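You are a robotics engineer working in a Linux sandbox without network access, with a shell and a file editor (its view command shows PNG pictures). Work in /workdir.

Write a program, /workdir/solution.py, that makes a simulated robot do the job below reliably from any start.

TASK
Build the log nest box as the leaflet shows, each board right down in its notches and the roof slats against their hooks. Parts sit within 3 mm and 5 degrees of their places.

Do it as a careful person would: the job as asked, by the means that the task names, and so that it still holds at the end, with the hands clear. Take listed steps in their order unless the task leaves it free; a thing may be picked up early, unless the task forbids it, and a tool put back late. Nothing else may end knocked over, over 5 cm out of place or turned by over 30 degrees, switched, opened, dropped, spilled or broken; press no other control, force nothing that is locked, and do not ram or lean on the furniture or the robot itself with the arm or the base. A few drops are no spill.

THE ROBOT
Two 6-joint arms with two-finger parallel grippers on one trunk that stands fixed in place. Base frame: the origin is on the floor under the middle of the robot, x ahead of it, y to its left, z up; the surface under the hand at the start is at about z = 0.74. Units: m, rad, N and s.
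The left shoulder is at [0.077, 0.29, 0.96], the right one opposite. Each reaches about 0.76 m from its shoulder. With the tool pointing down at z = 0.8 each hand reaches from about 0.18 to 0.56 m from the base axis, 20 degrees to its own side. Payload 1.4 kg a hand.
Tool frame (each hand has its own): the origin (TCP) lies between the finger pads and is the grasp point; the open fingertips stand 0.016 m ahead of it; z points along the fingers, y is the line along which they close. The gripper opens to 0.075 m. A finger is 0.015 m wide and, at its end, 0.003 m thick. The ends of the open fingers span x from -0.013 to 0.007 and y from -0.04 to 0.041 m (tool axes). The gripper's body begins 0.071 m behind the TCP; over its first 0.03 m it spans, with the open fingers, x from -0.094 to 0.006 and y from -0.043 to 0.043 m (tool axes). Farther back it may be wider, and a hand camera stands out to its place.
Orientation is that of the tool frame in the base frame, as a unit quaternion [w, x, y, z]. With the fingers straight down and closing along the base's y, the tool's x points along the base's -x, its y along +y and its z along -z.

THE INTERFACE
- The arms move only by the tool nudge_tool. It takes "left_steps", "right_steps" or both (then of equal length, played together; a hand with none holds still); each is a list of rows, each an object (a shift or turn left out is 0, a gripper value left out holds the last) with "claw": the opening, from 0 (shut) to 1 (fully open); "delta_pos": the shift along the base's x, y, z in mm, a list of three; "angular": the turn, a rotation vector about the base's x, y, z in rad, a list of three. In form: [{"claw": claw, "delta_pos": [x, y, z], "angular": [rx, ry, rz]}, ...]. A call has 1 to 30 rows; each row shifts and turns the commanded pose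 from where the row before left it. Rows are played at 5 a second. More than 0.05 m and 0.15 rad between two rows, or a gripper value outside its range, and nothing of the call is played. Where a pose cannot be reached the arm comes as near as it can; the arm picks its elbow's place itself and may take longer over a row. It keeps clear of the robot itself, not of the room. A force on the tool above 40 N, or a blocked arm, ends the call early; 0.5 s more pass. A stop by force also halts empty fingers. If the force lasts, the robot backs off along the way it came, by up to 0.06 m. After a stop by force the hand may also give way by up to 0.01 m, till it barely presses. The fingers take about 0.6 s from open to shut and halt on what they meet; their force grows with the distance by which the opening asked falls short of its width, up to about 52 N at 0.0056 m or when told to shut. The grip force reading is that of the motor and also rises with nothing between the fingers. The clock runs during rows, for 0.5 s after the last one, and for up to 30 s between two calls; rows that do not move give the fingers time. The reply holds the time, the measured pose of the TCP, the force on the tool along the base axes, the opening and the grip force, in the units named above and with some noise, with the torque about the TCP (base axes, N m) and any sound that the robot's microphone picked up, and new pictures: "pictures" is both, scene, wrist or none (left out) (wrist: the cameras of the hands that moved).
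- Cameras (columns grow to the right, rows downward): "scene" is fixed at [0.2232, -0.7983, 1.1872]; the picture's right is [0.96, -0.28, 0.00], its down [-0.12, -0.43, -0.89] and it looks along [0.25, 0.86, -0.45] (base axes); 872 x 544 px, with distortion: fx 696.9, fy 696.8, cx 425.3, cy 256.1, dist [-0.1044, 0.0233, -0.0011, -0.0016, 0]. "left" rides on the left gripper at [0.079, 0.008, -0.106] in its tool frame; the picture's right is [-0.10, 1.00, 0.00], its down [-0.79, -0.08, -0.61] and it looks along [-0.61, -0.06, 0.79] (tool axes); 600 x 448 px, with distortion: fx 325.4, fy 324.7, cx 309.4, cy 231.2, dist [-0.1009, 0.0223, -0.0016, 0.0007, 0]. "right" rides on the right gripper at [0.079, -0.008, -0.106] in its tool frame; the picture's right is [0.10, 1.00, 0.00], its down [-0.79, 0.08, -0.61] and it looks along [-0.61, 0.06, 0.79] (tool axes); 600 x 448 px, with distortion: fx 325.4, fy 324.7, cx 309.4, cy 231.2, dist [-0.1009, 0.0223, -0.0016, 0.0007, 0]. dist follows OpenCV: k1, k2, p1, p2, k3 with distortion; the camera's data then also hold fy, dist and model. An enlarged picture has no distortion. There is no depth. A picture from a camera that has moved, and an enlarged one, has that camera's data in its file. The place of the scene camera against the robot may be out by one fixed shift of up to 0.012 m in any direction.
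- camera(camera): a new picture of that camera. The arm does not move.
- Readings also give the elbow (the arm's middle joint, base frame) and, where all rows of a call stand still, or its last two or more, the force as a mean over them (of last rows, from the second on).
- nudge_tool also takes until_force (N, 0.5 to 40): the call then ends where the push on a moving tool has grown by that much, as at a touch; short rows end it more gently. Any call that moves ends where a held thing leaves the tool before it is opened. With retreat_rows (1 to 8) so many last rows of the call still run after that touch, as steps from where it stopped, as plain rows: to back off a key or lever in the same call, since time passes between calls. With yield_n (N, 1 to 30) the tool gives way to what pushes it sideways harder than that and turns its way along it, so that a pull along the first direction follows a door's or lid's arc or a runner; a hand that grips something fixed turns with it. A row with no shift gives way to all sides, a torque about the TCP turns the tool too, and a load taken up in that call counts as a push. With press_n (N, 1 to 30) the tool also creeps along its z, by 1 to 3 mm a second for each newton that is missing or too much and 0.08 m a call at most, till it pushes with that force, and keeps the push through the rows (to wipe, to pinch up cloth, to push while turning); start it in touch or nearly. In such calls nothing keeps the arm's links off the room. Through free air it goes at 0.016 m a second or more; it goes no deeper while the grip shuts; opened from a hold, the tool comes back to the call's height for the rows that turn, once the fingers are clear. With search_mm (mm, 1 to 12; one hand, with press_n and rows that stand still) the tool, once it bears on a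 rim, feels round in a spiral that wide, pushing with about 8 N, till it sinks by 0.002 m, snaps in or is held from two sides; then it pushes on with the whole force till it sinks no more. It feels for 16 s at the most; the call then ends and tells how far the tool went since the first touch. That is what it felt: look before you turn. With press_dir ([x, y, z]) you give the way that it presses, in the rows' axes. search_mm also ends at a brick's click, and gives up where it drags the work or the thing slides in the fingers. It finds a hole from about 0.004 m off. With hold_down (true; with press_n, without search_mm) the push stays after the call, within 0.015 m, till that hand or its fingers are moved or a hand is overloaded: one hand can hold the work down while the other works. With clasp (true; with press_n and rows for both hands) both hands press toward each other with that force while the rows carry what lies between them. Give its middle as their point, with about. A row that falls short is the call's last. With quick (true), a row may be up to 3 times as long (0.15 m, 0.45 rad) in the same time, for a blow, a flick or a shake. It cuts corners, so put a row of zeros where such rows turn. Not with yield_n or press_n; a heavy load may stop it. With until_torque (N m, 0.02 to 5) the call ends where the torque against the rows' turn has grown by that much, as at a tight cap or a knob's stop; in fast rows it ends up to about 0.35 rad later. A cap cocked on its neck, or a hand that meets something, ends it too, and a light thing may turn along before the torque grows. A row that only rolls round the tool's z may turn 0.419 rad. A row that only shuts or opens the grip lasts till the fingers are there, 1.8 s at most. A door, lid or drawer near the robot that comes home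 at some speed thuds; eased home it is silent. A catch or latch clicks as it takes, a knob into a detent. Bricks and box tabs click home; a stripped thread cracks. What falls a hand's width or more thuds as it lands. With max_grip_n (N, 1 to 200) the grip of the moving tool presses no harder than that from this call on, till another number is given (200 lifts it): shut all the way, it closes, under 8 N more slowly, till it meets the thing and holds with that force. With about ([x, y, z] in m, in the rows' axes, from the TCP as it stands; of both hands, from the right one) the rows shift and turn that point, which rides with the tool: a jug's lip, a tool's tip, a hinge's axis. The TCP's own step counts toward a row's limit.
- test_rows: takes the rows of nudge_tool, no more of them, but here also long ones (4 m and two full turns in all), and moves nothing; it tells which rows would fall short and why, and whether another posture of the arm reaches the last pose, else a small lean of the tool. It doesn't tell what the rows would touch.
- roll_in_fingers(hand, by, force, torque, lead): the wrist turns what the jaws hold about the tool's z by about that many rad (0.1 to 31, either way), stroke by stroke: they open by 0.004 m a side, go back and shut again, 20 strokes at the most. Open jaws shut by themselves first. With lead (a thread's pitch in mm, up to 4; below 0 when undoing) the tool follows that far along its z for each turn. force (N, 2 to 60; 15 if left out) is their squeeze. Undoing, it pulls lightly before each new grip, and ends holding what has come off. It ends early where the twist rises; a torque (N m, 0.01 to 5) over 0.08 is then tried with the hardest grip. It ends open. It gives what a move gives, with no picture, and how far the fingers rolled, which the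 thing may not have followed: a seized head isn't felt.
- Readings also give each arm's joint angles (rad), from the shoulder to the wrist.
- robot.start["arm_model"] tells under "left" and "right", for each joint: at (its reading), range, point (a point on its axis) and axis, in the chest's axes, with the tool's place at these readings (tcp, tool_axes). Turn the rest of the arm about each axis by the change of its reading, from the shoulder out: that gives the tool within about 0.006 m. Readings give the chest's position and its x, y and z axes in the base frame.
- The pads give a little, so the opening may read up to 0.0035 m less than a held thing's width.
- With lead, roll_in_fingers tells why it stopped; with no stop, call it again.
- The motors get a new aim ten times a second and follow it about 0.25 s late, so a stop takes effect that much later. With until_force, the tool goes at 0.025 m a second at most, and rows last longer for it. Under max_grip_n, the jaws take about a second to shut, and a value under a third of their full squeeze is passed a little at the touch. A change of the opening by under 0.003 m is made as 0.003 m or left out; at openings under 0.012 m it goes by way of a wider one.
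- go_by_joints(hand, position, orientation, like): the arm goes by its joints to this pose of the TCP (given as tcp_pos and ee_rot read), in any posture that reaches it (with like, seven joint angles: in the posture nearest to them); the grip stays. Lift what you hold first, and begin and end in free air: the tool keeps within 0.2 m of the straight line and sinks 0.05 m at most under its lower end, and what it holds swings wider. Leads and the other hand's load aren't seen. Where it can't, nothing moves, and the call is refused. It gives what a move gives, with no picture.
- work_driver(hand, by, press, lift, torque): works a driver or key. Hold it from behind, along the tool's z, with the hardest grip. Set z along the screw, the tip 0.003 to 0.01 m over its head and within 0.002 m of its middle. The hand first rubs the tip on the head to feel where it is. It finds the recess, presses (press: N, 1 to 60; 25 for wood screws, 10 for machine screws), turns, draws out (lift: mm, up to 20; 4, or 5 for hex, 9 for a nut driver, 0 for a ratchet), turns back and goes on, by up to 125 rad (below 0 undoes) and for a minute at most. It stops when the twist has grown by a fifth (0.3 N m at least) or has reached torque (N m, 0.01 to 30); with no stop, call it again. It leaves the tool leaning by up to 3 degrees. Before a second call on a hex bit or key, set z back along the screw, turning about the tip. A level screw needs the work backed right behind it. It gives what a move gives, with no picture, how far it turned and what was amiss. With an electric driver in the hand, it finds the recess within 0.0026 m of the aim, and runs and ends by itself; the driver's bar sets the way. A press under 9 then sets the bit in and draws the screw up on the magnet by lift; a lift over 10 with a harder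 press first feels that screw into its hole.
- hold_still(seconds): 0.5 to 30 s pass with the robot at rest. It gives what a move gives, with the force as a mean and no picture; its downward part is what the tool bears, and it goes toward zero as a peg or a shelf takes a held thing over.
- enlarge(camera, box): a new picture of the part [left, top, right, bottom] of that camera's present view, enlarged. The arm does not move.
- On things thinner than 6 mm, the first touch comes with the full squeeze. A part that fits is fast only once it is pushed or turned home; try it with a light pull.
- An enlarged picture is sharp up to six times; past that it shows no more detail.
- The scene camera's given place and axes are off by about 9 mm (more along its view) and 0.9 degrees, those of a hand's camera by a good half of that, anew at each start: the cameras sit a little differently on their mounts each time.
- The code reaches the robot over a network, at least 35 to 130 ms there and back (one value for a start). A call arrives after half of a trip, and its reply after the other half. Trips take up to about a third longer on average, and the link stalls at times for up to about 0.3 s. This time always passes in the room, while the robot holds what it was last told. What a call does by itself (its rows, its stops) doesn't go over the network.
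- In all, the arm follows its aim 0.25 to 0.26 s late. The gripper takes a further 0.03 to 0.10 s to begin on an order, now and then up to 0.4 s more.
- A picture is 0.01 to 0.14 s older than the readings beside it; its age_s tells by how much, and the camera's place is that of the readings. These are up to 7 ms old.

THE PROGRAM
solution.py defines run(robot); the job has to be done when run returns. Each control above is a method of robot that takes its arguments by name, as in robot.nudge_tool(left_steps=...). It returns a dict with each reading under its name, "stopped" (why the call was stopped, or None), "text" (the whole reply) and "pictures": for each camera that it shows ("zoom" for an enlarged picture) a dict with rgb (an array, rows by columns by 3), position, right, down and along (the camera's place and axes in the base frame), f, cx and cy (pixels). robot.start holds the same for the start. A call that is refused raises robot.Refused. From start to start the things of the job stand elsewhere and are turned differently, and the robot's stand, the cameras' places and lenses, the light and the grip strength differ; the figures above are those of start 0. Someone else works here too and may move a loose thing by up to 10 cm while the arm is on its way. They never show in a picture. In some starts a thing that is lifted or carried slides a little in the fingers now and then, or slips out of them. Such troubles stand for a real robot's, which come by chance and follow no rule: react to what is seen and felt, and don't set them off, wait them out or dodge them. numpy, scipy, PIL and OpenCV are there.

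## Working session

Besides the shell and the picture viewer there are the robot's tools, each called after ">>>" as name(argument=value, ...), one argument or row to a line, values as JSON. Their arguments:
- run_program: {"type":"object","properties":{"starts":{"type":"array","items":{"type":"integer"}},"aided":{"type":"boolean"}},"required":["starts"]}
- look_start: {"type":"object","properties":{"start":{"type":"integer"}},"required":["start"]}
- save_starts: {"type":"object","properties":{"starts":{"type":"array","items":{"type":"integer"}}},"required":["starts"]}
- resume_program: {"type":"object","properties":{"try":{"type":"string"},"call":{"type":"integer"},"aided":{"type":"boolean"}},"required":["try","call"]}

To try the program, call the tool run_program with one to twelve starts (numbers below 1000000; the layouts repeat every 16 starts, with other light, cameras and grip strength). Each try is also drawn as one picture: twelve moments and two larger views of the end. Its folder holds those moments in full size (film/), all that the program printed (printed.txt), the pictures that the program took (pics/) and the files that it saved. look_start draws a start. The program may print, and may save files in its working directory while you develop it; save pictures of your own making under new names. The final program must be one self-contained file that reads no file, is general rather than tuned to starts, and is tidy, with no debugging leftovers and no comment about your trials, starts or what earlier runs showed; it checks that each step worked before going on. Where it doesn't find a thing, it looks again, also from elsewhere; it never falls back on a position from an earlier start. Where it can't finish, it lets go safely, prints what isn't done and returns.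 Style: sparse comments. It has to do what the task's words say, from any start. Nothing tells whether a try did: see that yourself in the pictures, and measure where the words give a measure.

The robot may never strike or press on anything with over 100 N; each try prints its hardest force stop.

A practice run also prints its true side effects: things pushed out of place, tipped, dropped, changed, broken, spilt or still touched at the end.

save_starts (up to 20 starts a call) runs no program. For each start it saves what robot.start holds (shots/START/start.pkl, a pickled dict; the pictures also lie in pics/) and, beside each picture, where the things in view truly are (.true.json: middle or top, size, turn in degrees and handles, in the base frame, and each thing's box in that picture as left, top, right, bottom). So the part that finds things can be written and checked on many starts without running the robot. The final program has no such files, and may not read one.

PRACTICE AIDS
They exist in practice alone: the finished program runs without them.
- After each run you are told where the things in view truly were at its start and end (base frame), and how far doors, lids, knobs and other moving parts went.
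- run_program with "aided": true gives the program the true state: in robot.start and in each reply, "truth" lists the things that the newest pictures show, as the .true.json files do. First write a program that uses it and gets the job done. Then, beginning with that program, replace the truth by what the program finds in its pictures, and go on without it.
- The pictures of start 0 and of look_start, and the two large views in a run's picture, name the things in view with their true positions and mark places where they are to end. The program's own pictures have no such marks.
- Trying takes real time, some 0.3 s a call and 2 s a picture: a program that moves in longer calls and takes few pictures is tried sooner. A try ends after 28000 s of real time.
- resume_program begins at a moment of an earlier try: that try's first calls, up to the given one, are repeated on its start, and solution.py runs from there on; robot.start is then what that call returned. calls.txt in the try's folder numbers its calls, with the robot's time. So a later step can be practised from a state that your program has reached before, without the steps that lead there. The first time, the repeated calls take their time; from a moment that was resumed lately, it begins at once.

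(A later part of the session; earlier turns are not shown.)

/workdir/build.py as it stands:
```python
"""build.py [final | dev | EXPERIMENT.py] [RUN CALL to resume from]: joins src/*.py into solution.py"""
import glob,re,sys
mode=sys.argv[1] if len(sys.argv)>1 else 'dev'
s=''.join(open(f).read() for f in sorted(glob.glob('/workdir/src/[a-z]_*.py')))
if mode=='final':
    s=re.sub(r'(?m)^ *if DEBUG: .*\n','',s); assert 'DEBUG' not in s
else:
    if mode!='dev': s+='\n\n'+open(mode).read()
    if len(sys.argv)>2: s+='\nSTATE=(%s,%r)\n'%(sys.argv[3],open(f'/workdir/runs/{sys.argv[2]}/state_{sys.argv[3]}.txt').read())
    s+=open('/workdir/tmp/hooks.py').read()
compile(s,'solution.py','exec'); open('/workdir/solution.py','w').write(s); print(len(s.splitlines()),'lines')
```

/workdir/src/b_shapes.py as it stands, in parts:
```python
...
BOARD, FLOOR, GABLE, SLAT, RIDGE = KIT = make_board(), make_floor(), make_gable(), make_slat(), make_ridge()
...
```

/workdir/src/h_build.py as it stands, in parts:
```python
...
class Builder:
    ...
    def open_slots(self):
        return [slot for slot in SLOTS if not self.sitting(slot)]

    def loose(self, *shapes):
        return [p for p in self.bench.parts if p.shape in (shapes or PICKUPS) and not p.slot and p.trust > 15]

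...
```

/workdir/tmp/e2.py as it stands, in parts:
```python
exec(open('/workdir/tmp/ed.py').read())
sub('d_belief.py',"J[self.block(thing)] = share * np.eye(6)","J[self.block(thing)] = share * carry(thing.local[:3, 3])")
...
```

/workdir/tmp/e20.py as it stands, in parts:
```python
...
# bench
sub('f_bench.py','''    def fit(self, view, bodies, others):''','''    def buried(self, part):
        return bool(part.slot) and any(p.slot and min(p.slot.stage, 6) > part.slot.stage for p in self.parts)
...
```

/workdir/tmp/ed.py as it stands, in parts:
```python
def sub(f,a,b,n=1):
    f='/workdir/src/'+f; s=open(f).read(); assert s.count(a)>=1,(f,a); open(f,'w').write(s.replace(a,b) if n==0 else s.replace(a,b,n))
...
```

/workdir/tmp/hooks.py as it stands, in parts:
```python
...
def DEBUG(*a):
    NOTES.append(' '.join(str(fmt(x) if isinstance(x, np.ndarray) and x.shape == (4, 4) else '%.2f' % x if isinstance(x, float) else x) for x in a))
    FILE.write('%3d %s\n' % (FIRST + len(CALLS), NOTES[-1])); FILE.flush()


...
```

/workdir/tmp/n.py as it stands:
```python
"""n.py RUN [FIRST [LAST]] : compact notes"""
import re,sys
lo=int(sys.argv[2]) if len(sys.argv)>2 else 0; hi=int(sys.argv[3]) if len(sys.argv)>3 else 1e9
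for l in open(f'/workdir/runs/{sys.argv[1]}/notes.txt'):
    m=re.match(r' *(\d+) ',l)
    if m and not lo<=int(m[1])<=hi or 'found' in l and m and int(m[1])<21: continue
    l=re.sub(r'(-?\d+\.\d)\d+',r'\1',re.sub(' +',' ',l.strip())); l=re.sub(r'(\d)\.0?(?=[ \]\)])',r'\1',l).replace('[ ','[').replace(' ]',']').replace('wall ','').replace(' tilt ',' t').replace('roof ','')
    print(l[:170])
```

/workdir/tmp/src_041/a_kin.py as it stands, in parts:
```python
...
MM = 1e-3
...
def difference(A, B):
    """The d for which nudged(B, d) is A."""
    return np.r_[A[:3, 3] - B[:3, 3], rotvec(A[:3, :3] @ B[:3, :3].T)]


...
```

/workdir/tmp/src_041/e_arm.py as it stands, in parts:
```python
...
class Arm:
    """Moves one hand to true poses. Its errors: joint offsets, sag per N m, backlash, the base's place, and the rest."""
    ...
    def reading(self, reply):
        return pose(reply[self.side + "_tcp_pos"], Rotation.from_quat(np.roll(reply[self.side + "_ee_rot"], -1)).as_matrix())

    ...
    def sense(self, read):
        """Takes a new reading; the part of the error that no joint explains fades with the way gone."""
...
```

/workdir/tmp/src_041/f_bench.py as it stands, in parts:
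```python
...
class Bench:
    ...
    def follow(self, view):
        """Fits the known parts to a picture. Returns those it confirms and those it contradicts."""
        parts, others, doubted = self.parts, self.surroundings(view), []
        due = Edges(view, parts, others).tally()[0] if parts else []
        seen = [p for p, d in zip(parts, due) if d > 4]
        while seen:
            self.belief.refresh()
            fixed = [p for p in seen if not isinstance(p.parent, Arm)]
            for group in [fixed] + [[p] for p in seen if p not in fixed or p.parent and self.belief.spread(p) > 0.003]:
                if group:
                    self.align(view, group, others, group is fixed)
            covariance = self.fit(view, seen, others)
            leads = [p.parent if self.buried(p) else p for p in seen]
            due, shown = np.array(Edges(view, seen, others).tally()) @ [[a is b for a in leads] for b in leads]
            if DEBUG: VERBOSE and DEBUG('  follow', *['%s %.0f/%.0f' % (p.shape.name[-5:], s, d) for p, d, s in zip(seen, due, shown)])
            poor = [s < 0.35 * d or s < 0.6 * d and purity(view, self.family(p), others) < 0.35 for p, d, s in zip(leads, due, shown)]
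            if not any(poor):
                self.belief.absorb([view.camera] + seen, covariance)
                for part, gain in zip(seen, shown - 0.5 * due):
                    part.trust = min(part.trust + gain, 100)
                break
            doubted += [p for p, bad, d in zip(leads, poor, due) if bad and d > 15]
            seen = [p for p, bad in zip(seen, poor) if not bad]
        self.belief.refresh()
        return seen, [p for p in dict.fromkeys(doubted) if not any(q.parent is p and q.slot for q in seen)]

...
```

View /workdir/tmp/a.png

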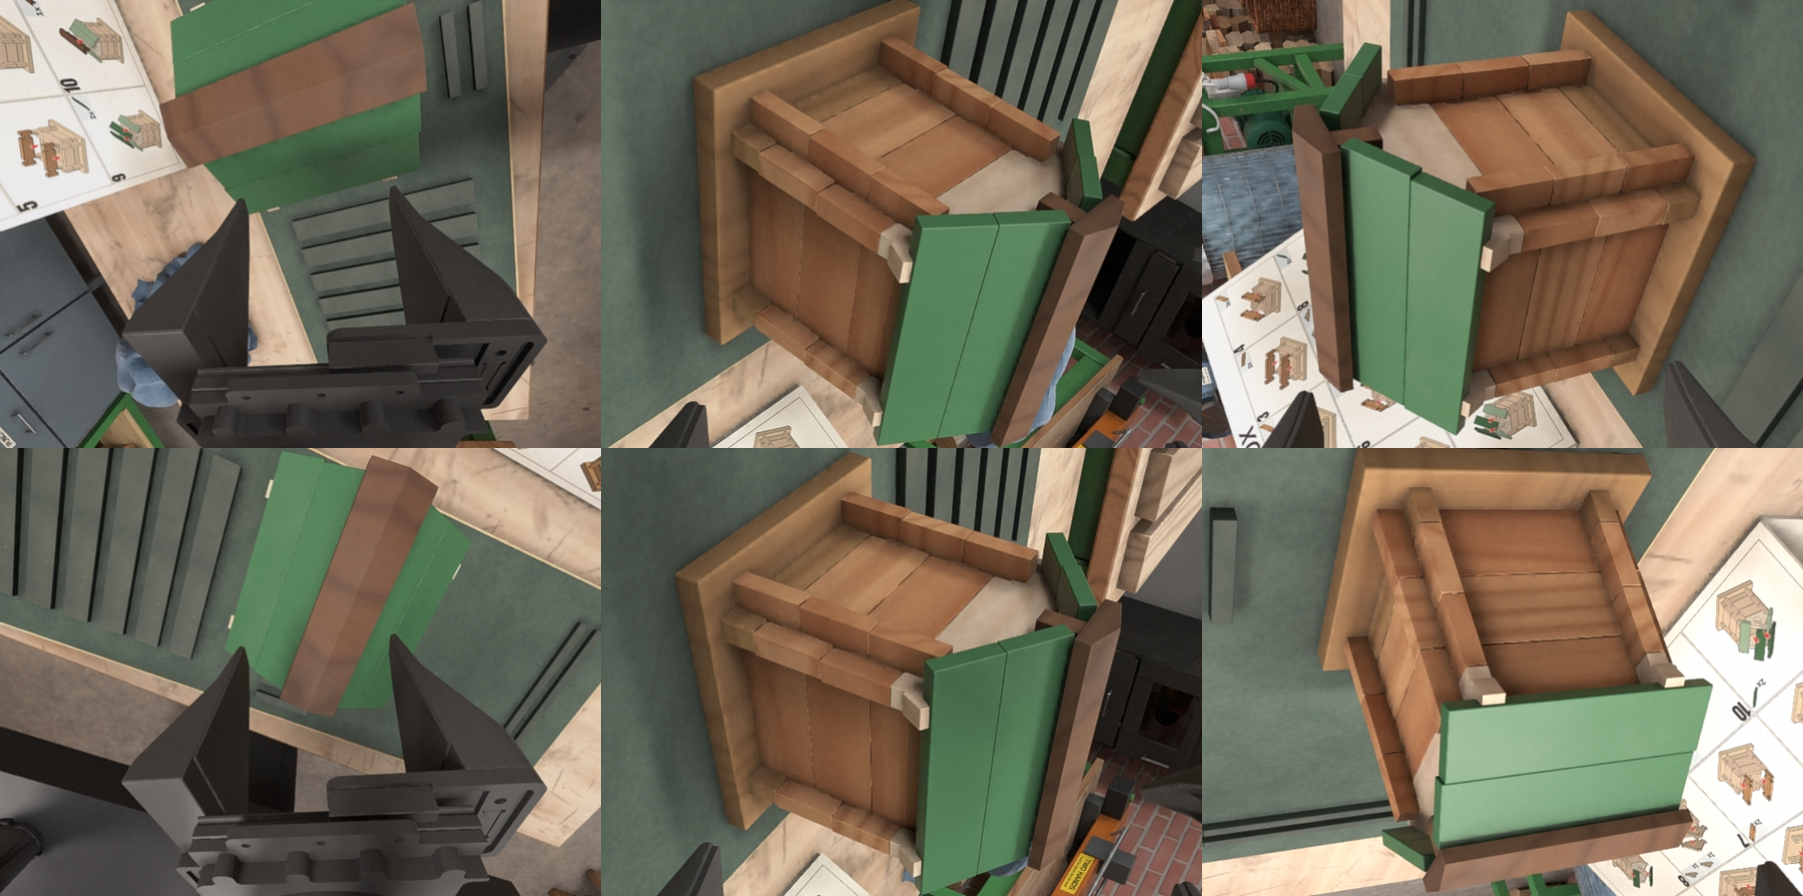

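```bash
cd /workdir && cat > tmp/e3.py <<'E'
exec(open('/workdir/tmp/ed.py').read())
sub('f_bench.py',"part.trust = min(part.trust + gain, 100)","part.trust, part.doubts = min(part.trust + gain, 100), 0 if gain > 10 else part.doubts")
E
python tmp/e3.py; ls runs/041_start107 | grep state | tr '\n' ' '; python build.py dev 041_start107 510
```

```text
state_1031.txt state_104.txt state_1081.txt state_1131.txt state_1180.txt state_1232.txt state_132.txt state_161.txt state_20.txt state_207.txt state_235.txt state_266.txt state_292.txt state_322.txt state_353.txt state_388.txt state_419.txt state_439.txt state_461.txt state_469.txt state_499.txt state_502.txt state_510.txt state_556.txt state_588.txt state_636.txt state_685.txt state_733.txt state_74.txt state_782.txt state_832.txt state_881.txt state_933.txt state_982.txt 2370 lines
```

>>> resume_program(
  try="041_start107",
  call=510,
  aided=true,
)

```text
start 107: the program ran to its end; ended at 920 s after 134 calls; force stops 0; side effects: none; picture: runs/043_start107/film.png
truly, at the start (base frame, m): nest box floor middle [0.476, -0.09, 0.767], turned -121.0 degrees; notched wall board middle [0.391, 0.119, 0.77], turned -7.0 degrees; notched wall board middle [0.562, 0.098, 0.77], turned -7.0 degrees; notched wall board middle [0.397, 0.164, 0.77], turned -7.0 degrees; notched wall board middle [0.568, 0.143, 0.77], turned -7.0 degrees; notched wall board middle [0.402, 0.209, 0.77], turned -7.0 degrees; notched wall board middle [0.573, 0.188, 0.77], turned -7.0 degrees; notched wall board middle [0.408, 0.253, 0.77], turned -7.0 degrees; notched wall board middle [0.578, 0.233, 0.77], turned -7.0 degrees; notched wall board middle [0.413, 0.298, 0.77], turned -7.0 degrees; notched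 wall board middle [0.584, 0.277, 0.77], turned -7.0 degrees; entrance gable middle [0.331, -0.397, 0.781], turned -7.0 degrees; plain gable middle [0.498, -0.417, 0.781], turned -7.0 degrees; green roof slat middle [0.35, -0.228, 0.757], turned -97.0 degrees; green roof slat middle [0.519, -0.249, 0.757], turned -97.0 degrees; green roof slat middle [0.341, -0.308, 0.757], turned -97.0 degrees
truly, at the end (base frame, m): nest box floor middle [0.475, -0.091, 0.767], turned -119.0 degrees; notched wall board middle [0.521, -0.116, 0.805], turned 61.0 degrees; notched wall board middle [0.501, -0.045, 0.785], turned -29.0 degrees; notched wall board middle [0.521, -0.116, 0.845], turned 60.0 degrees; notched wall board middle [0.45, -0.136, 0.785], turned -29.0 degrees; notched wall board middle [0.501, -0.045, 0.825], turned -30.0 degrees; notched wall board middle [0.43, -0.065, 0.805], turned -119.0 degrees; notched wall board middle [0.431, -0.065, 0.845], turned -120.0 degrees; notched wall board middle [0.45, -0.136, 0.825], turned -30.0 degrees; notched wall board middle [0.45, -0.135, 0.864], turned -30.0 degrees; notched wall board middle [0.502, -0.045, 0.864], turned -30.0 degrees; entrance gable middle [0.431, -0.064, 0.896], turned 60.0 degrees; plain gable middle [0.521, -0.116, 0.896], turned 60.0 degrees; green roof slat middle [0.488, -0.066, 0.917], turned 60.0 degrees; green roof slat middle [0.505, -0.04, 0.895], turned 60.0 degrees; green roof slat middle [0.462, -0.113, 0.917], turned -120.0 degrees
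The nest box is built.
calls 134, real 535 s, in calls 498 s
```

```bash
cd /workdir && python tmp/n.py 043_start107 | grep -vE "line|watch|outlook|refind" | cut -c1-150;  OMP_NUM_THREADS=1 python tmp/fin.py 043
```

```text
510 inspect [417.3 -256.1 750] right (440.7 -276.3 872.7 | 156.4 t15.8)
512 found slat (437.7 -283.6 770 | 17.4 t89.4) 25.5 0
512 choose slat 7 7.1
514 take right slat (437.5 -283.7 770.5 | 17.5 t89.8) tool (499.6 -268 781.1 | -162.5 t2.1) moved [-0.3 0.1 1.1]
518 gap 9 [0 0 -1] [0 -0 0.1]
524 take left slat (482.5 143.5 874.5 | 158.2 t50.4) tool (481.7 156.2 884.9 | -178.7 t52.2) moved [-0.7 1.1 -2.1]
527 gap 37.2 [-0.7 -1.4 -1.3] [-0.1 0.3 -0]
534 hover True [-1.2 -2 46.7]
537 entry True [-1.2 0.6 33.2]
547 down [-0 -1.2 1.6] [-0.3 -0.2 -0.3] play [-0.4 -0.5]
551 placed [-1 -0.9 1.8] [0.7 0.3 0.5] 0 (489.2 -90 749.5 | 61 t0.1)
551 choose slat 7 0.6
553 take right slat (360.9 -344.6 753.9 | 8.9 t0.1) tool (342.1 -347.5 769.2 | -171.1 t20.1) moved [0.1 -0.1 -0]
557 gap 37 [0.1 -0.5 0.1] [0 0.2 0]
563 hover True [1.5 -3.7 43.6]
566 entry True [-1.2 -0.3 31.7]
574 down [0.9 -1.3 -0.7] [-0.3 -0.1 -0.3] play [0.5 2.5]
578 placed [0.6 2.5 -0.4] [-0.9 0 -0.2] 0 (489.3 -89.7 749.5 | 61.4 t0.1)
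578 choose ridge 8 2.1
581 take left ridge (348.6 -50.2 750.6 | -96.5 t0.2) tool (351.2 -26.7 791.9 | 83.4 t38) moved [-0 -0 -0]
584 gap 40.9 [-0.3 0.4 -1.2] [-0.2 0.1 0.1]
589 hover True [-2.9 3.3 45.5]
592 entry True [-2.3 0.8 29.3]
596 wriggle 0 [2 -0.7 10.8 -0.3 -0.7 -0.2]
597 wriggle 2 [0.9 0.2 10.8 -0.7 -0.9 1.4]
598 wriggle -2 [0.7 -1.8 9.7 -0.3 -1.6 -1.8]
599 wriggle 3 [1.1 0 8.1 -0.7 -1.2 1.8]
600 wriggle -3 [-0.5 -1.3 1.3 -0.3 -0.7 -2.2]
603 down [0.2 0 1.6] [-0.4 -0.2 0.1] play [-0.6 -1.8]
603 square [-1.1 -1.8 -0]
604 square [-1.1 -1.8 -0]
605 square [-1.1 -1.8 -0]
610 placed [-0.3 -1.2 1.4] [0.2 -0 -0.6] 0 (489.4 -89.9 749.5 | 61.1 t0.1)
610 inspect [474.7 -116.3 899.4] right (439.8 -92.9 1019.8 | -56.3 t21.8)
613 inspect [503.8 -63.8 899.5] right (469.2 -53.4 1017.3 | -27.4 t18.9)
615 top [2.2 0 0.8] [1 -0.3 0.7] [-0.7 -0.6 2] [-2 1.7 0.2] [0.2 -0.9 1.8] [-1 1.6 0.1] [-0.3 -1.1 1.4]
619 end [1.7 -0.2 0.8] [0.2 -0.5 0.6] [-0.9 0 1.4] [-1.8 1.2 0.6] [0 -0.3 1.4] [-0.9 1 0.5] [-0.6 -0.6 1.4] (489.6 -89.7 749.5 | 61.2 t0.1)
621 take right slat (460.8 -137.7 893.5 | -29.8 t34.6) tool (373.6 -98.6 907.5 | 138.5 t39.3) moved [-0 0.2 -0]
625 tap 2.1 5.1 -2.0
627 tap 1.9 2.3 -0.5
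629 tap 1.8 2.6 0.8
631 tap 0.6 3.1 2.1
633 inspect [474.9 -116 899.4] right (448.6 -161.2 1009.6 | 85.6 t26.2)
636 inspect [503.8 -63.3 899.5] right (472.1 -111.5 1006.3 | 87.2 t29)
638 top [1.8 -0.3 0.9] [0.1 -0.6 0.6] [-1.1 -0 1.5] [-0.2 1.1 0.5] [-0 -0.3 1.4] [-0.3 1.1 0.3] [-0.7 -0.7 1.3]
642 end [1.7 -0.3 0.9] [0.1 -0.7 0.6] [-1 0 1.4] [-0.2 1.1 0.5] [0.1 -0.2 1.3] [-0.4 1 0.4] [-0.6 -0.5 1.4] (489.4 -89.3 749.5 | 61.3 t0.1)
start107 15 boards 1.6 max 1.8 (-0.3 0.3 -0.4) (-1.7 0.3 -0.4) (-1.1 -0.7 0.4) (-0.7 0.8 -0.5) (1.0 -0.7 0.6) | bel -1.0 -0.3 0.1 -0.4 (-0.6 -0.6 1.4)
```

```bash
cd /workdir && cp -r src tmp/src_043 && cat tmp/drops.py && OMP_NUM_THREADS=1 python tmp/drops.py 028 031 033 035 039 041 | cut -c1-200
```

```text
exec(open('/workdir/tmp/dev.py').read())
import re
for d in sorted(sum((glob.glob(f'/workdir/runs/{a}*') for a in sys.argv[1:]),[])):
    try: L=open(d+'/notes.txt').read().splitlines()
    except: continue
    ns=[(int(l.split()[0]),l) for l in L if 'slipped out' in l and 'TROUBLE' in l]
    if not ns: continue
    run=d.split('/')[-1]; calls=load(run)[2]; first=int(L[0].split()[0]) if int(L[0].split()[0])>25 else 0
    for n,l in ns:
        name=re.search('a (.*) slipped',l).group(1); n0=n; n-=first
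        lost=[x for x in L if x.split()[:2]==[str(n0),'lost']][0]; g=max(i for i in range(n) if calls[i][0]=='nudge_tool' and any(r.get('claw')==0 for k,v in calls[i][1].items() if 'steps' in k for r in v))
        T=lambda cs:[t for c in cs if c[0]=='enlarge' for t in c[2].get('truth',[]) if name in t['name']]
        old=T(calls[:n]); new=[t for t in T(calls[n:n+14]) if not any(norm(np.subtract(t['centre'],o['centre']))<.004 for o in old)]
        fl=[t['centre'] for c in calls[:n] if c[0]=='enlarge' for t in c[2].get('truth',[]) if 'floor' in t['name']]
        print(run,n0,'calls after grip',n-1-g,re.findall(r'row \d+',calls[n-1][2]['text'])[:1],lost.split('lost')[1],'->',new and (new[0]['centre'],new[0]['tilt']),'floor',fl and fl[-1][:2])
028_start49 245 calls after grip 1 ['row 4']  wall board (467.9 348.8 810.6 | 3.8 tilt 0.7) -> ([0.456, 0.345, 0.77], 0) floor [0.405, 0.004]
028_start55 571 calls after grip 1 ['row 4']  roof slat (286.4 -196.5 792.7 | 177.5 tilt 0.5) -> ([0.289, -0.191, 0.757], 0) floor [0.423, 0.005]
031_start57 428 calls after grip 1 ['row 4']  roof slat (507.4 -274.7 797.2 | 6.7 tilt 0.2) -> [] floor [0.416, -0.029]
031_start62 428 calls after grip 3 ['row 5']  roof slat (440.1 -111.6 878.4 | -1.1 tilt 16.3) -> ([0.407, -0.145, 0.757], 0) floor [0.485, 0.046]
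033_start66 122 calls after grip 3 ['row 4']  wall board (478.5 45.2 889.7 | -15.9 tilt 0.4) -> ([0.452, 0.065, 0.764], 90) floor [0.413, -0.073]
033_start66 531 calls after grip 1 ['row 4']  ridge (262.4 -58.3 793.0 | 82.4 tilt 0.6) -> [] floor [0.413, -0.073]
033_start69 88 calls after grip 1 ['row 4']  wall board (492.1 205.9 809.1 | -2.6 tilt 0.5) -> ([0.48, 0.201, 0.77], 0) floor [0.407, -0.046]
035_start82 342 calls after grip 1 ['row 4']  wall board (344.2 290.7 814.6 | -7.5 tilt 0.6) -> ([0.33, 0.286, 0.77], 0) floor [0.43, -0.072]
035_start86 436 calls after grip 1 ['row 5']  roof slat (320.7 -180.8 793.9 | -7.7 tilt 0.6) -> ([0.317, -0.182, 0.757], 0) floor [0.453, -0.01]
039_start82 499 calls after grip 2 ['row 7']  roof slat (376.7 -135.4 936.2 | 4.0 tilt 21.6) -> ([0.362, -0.209, 0.757], 180) floor [0.409, -0.068]
039_start93 766 calls after grip 4 ['row 8']  roof slat (372.1 -159.8 944.1 | -41.6 tilt 22.2) -> ([0.432, -0.283, 0.757], 0) floor [0.46, -0.103]
039_start99 64 calls after grip 3 ['row 6']  wall board (511.3 -14.3 871.3 | -53.9 tilt 72.3) -> ([0.517, 0.056, 0.755], 96) floor [0.385, -0.007]
041_start102 411 calls after grip 3 ['row 4']  roof slat (339.9 -152.8 862.8 | -21.1 tilt 13.0) -> ([0.333, -0.175, 0.757], 0) floor [0.461, 0.004]
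041_start107 510 calls after grip 2 ['row 5']  roof slat (417.4 -256.1 896.6 | 8.9 tilt 5.9) -> ([0.423, -0.287, 0.769], 90) floor [0.475, -0.091]
```

```bash
cd /workdir && cat > tmp/exp20.py <<'E'
# practice only: lets go of some parts in mid-air, to exercise the recovery
class GiveUp(BaseException): pass
DICE = None
_take, _play, _search, _run = Builder.take, Arm.play, Builder.search, run
CHANCE = {BOARD: 0.16, GABLE: 0.35, SLAT: 0.22, RIDGE: 0.5, FLOOR: 0.3}
DROPS, FAILS = [0], [0]
def take(self, hold, part):
    global DICE
    DICE = DICE or np.random.default_rng(int(abs(np.sum(self.robot.start['left_force']) * 1e3 + np.sum(self.robot.start['left_tcp_pos']) * 1e6)))
    hold.arm.doomed = False
    _take(self, hold, part)
    hold.arm.doomed = DICE.random() < CHANCE[part.shape] and DROPS[0] < 5
def play(self, poses, gap=None, **k):
    if self.held and getattr(self, 'doomed', False) and len(poses) > 2:
        self.doomed = False; DROPS[0] += 1
        n = DICE.integers(2, min(9, len(poses)))
        rows, command = [], self.command
        for j, T in enumerate(poses[:n]):
            d, command = difference(T, command), T
            rows.append({"delta_pos": (d[:3] / MM).tolist(), "angular": d[3:].tolist()})
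        rows[-1]['claw'] = min((self.width + 0.014) / 0.075, 1)
        reply = self.robot.nudge_tool(**{self.side + "_steps": rows})
        self.command = command; self.sense(self.reading(reply))
        DEBUG('DROPPED', self.held.shape.name, n, len(poses))
        _play(self, [self.command], 0)
        return 'dropped'
    return _play(self, poses, gap, **k)
def search(self):
    _search(self)
    slots = self.open_slots()
    if slots and (not self.floor or not self.loose(slots[0].shape)):
        FAILS[0] += 1
        if FAILS[0] > 1: raise GiveUp
Builder.take, Arm.play, Builder.search = take, play, search
def run(robot):
    with contextlib.suppress(GiveUp): _run(robot)
E
python build.py tmp/exp20.py
```

```text
2406 lines
```

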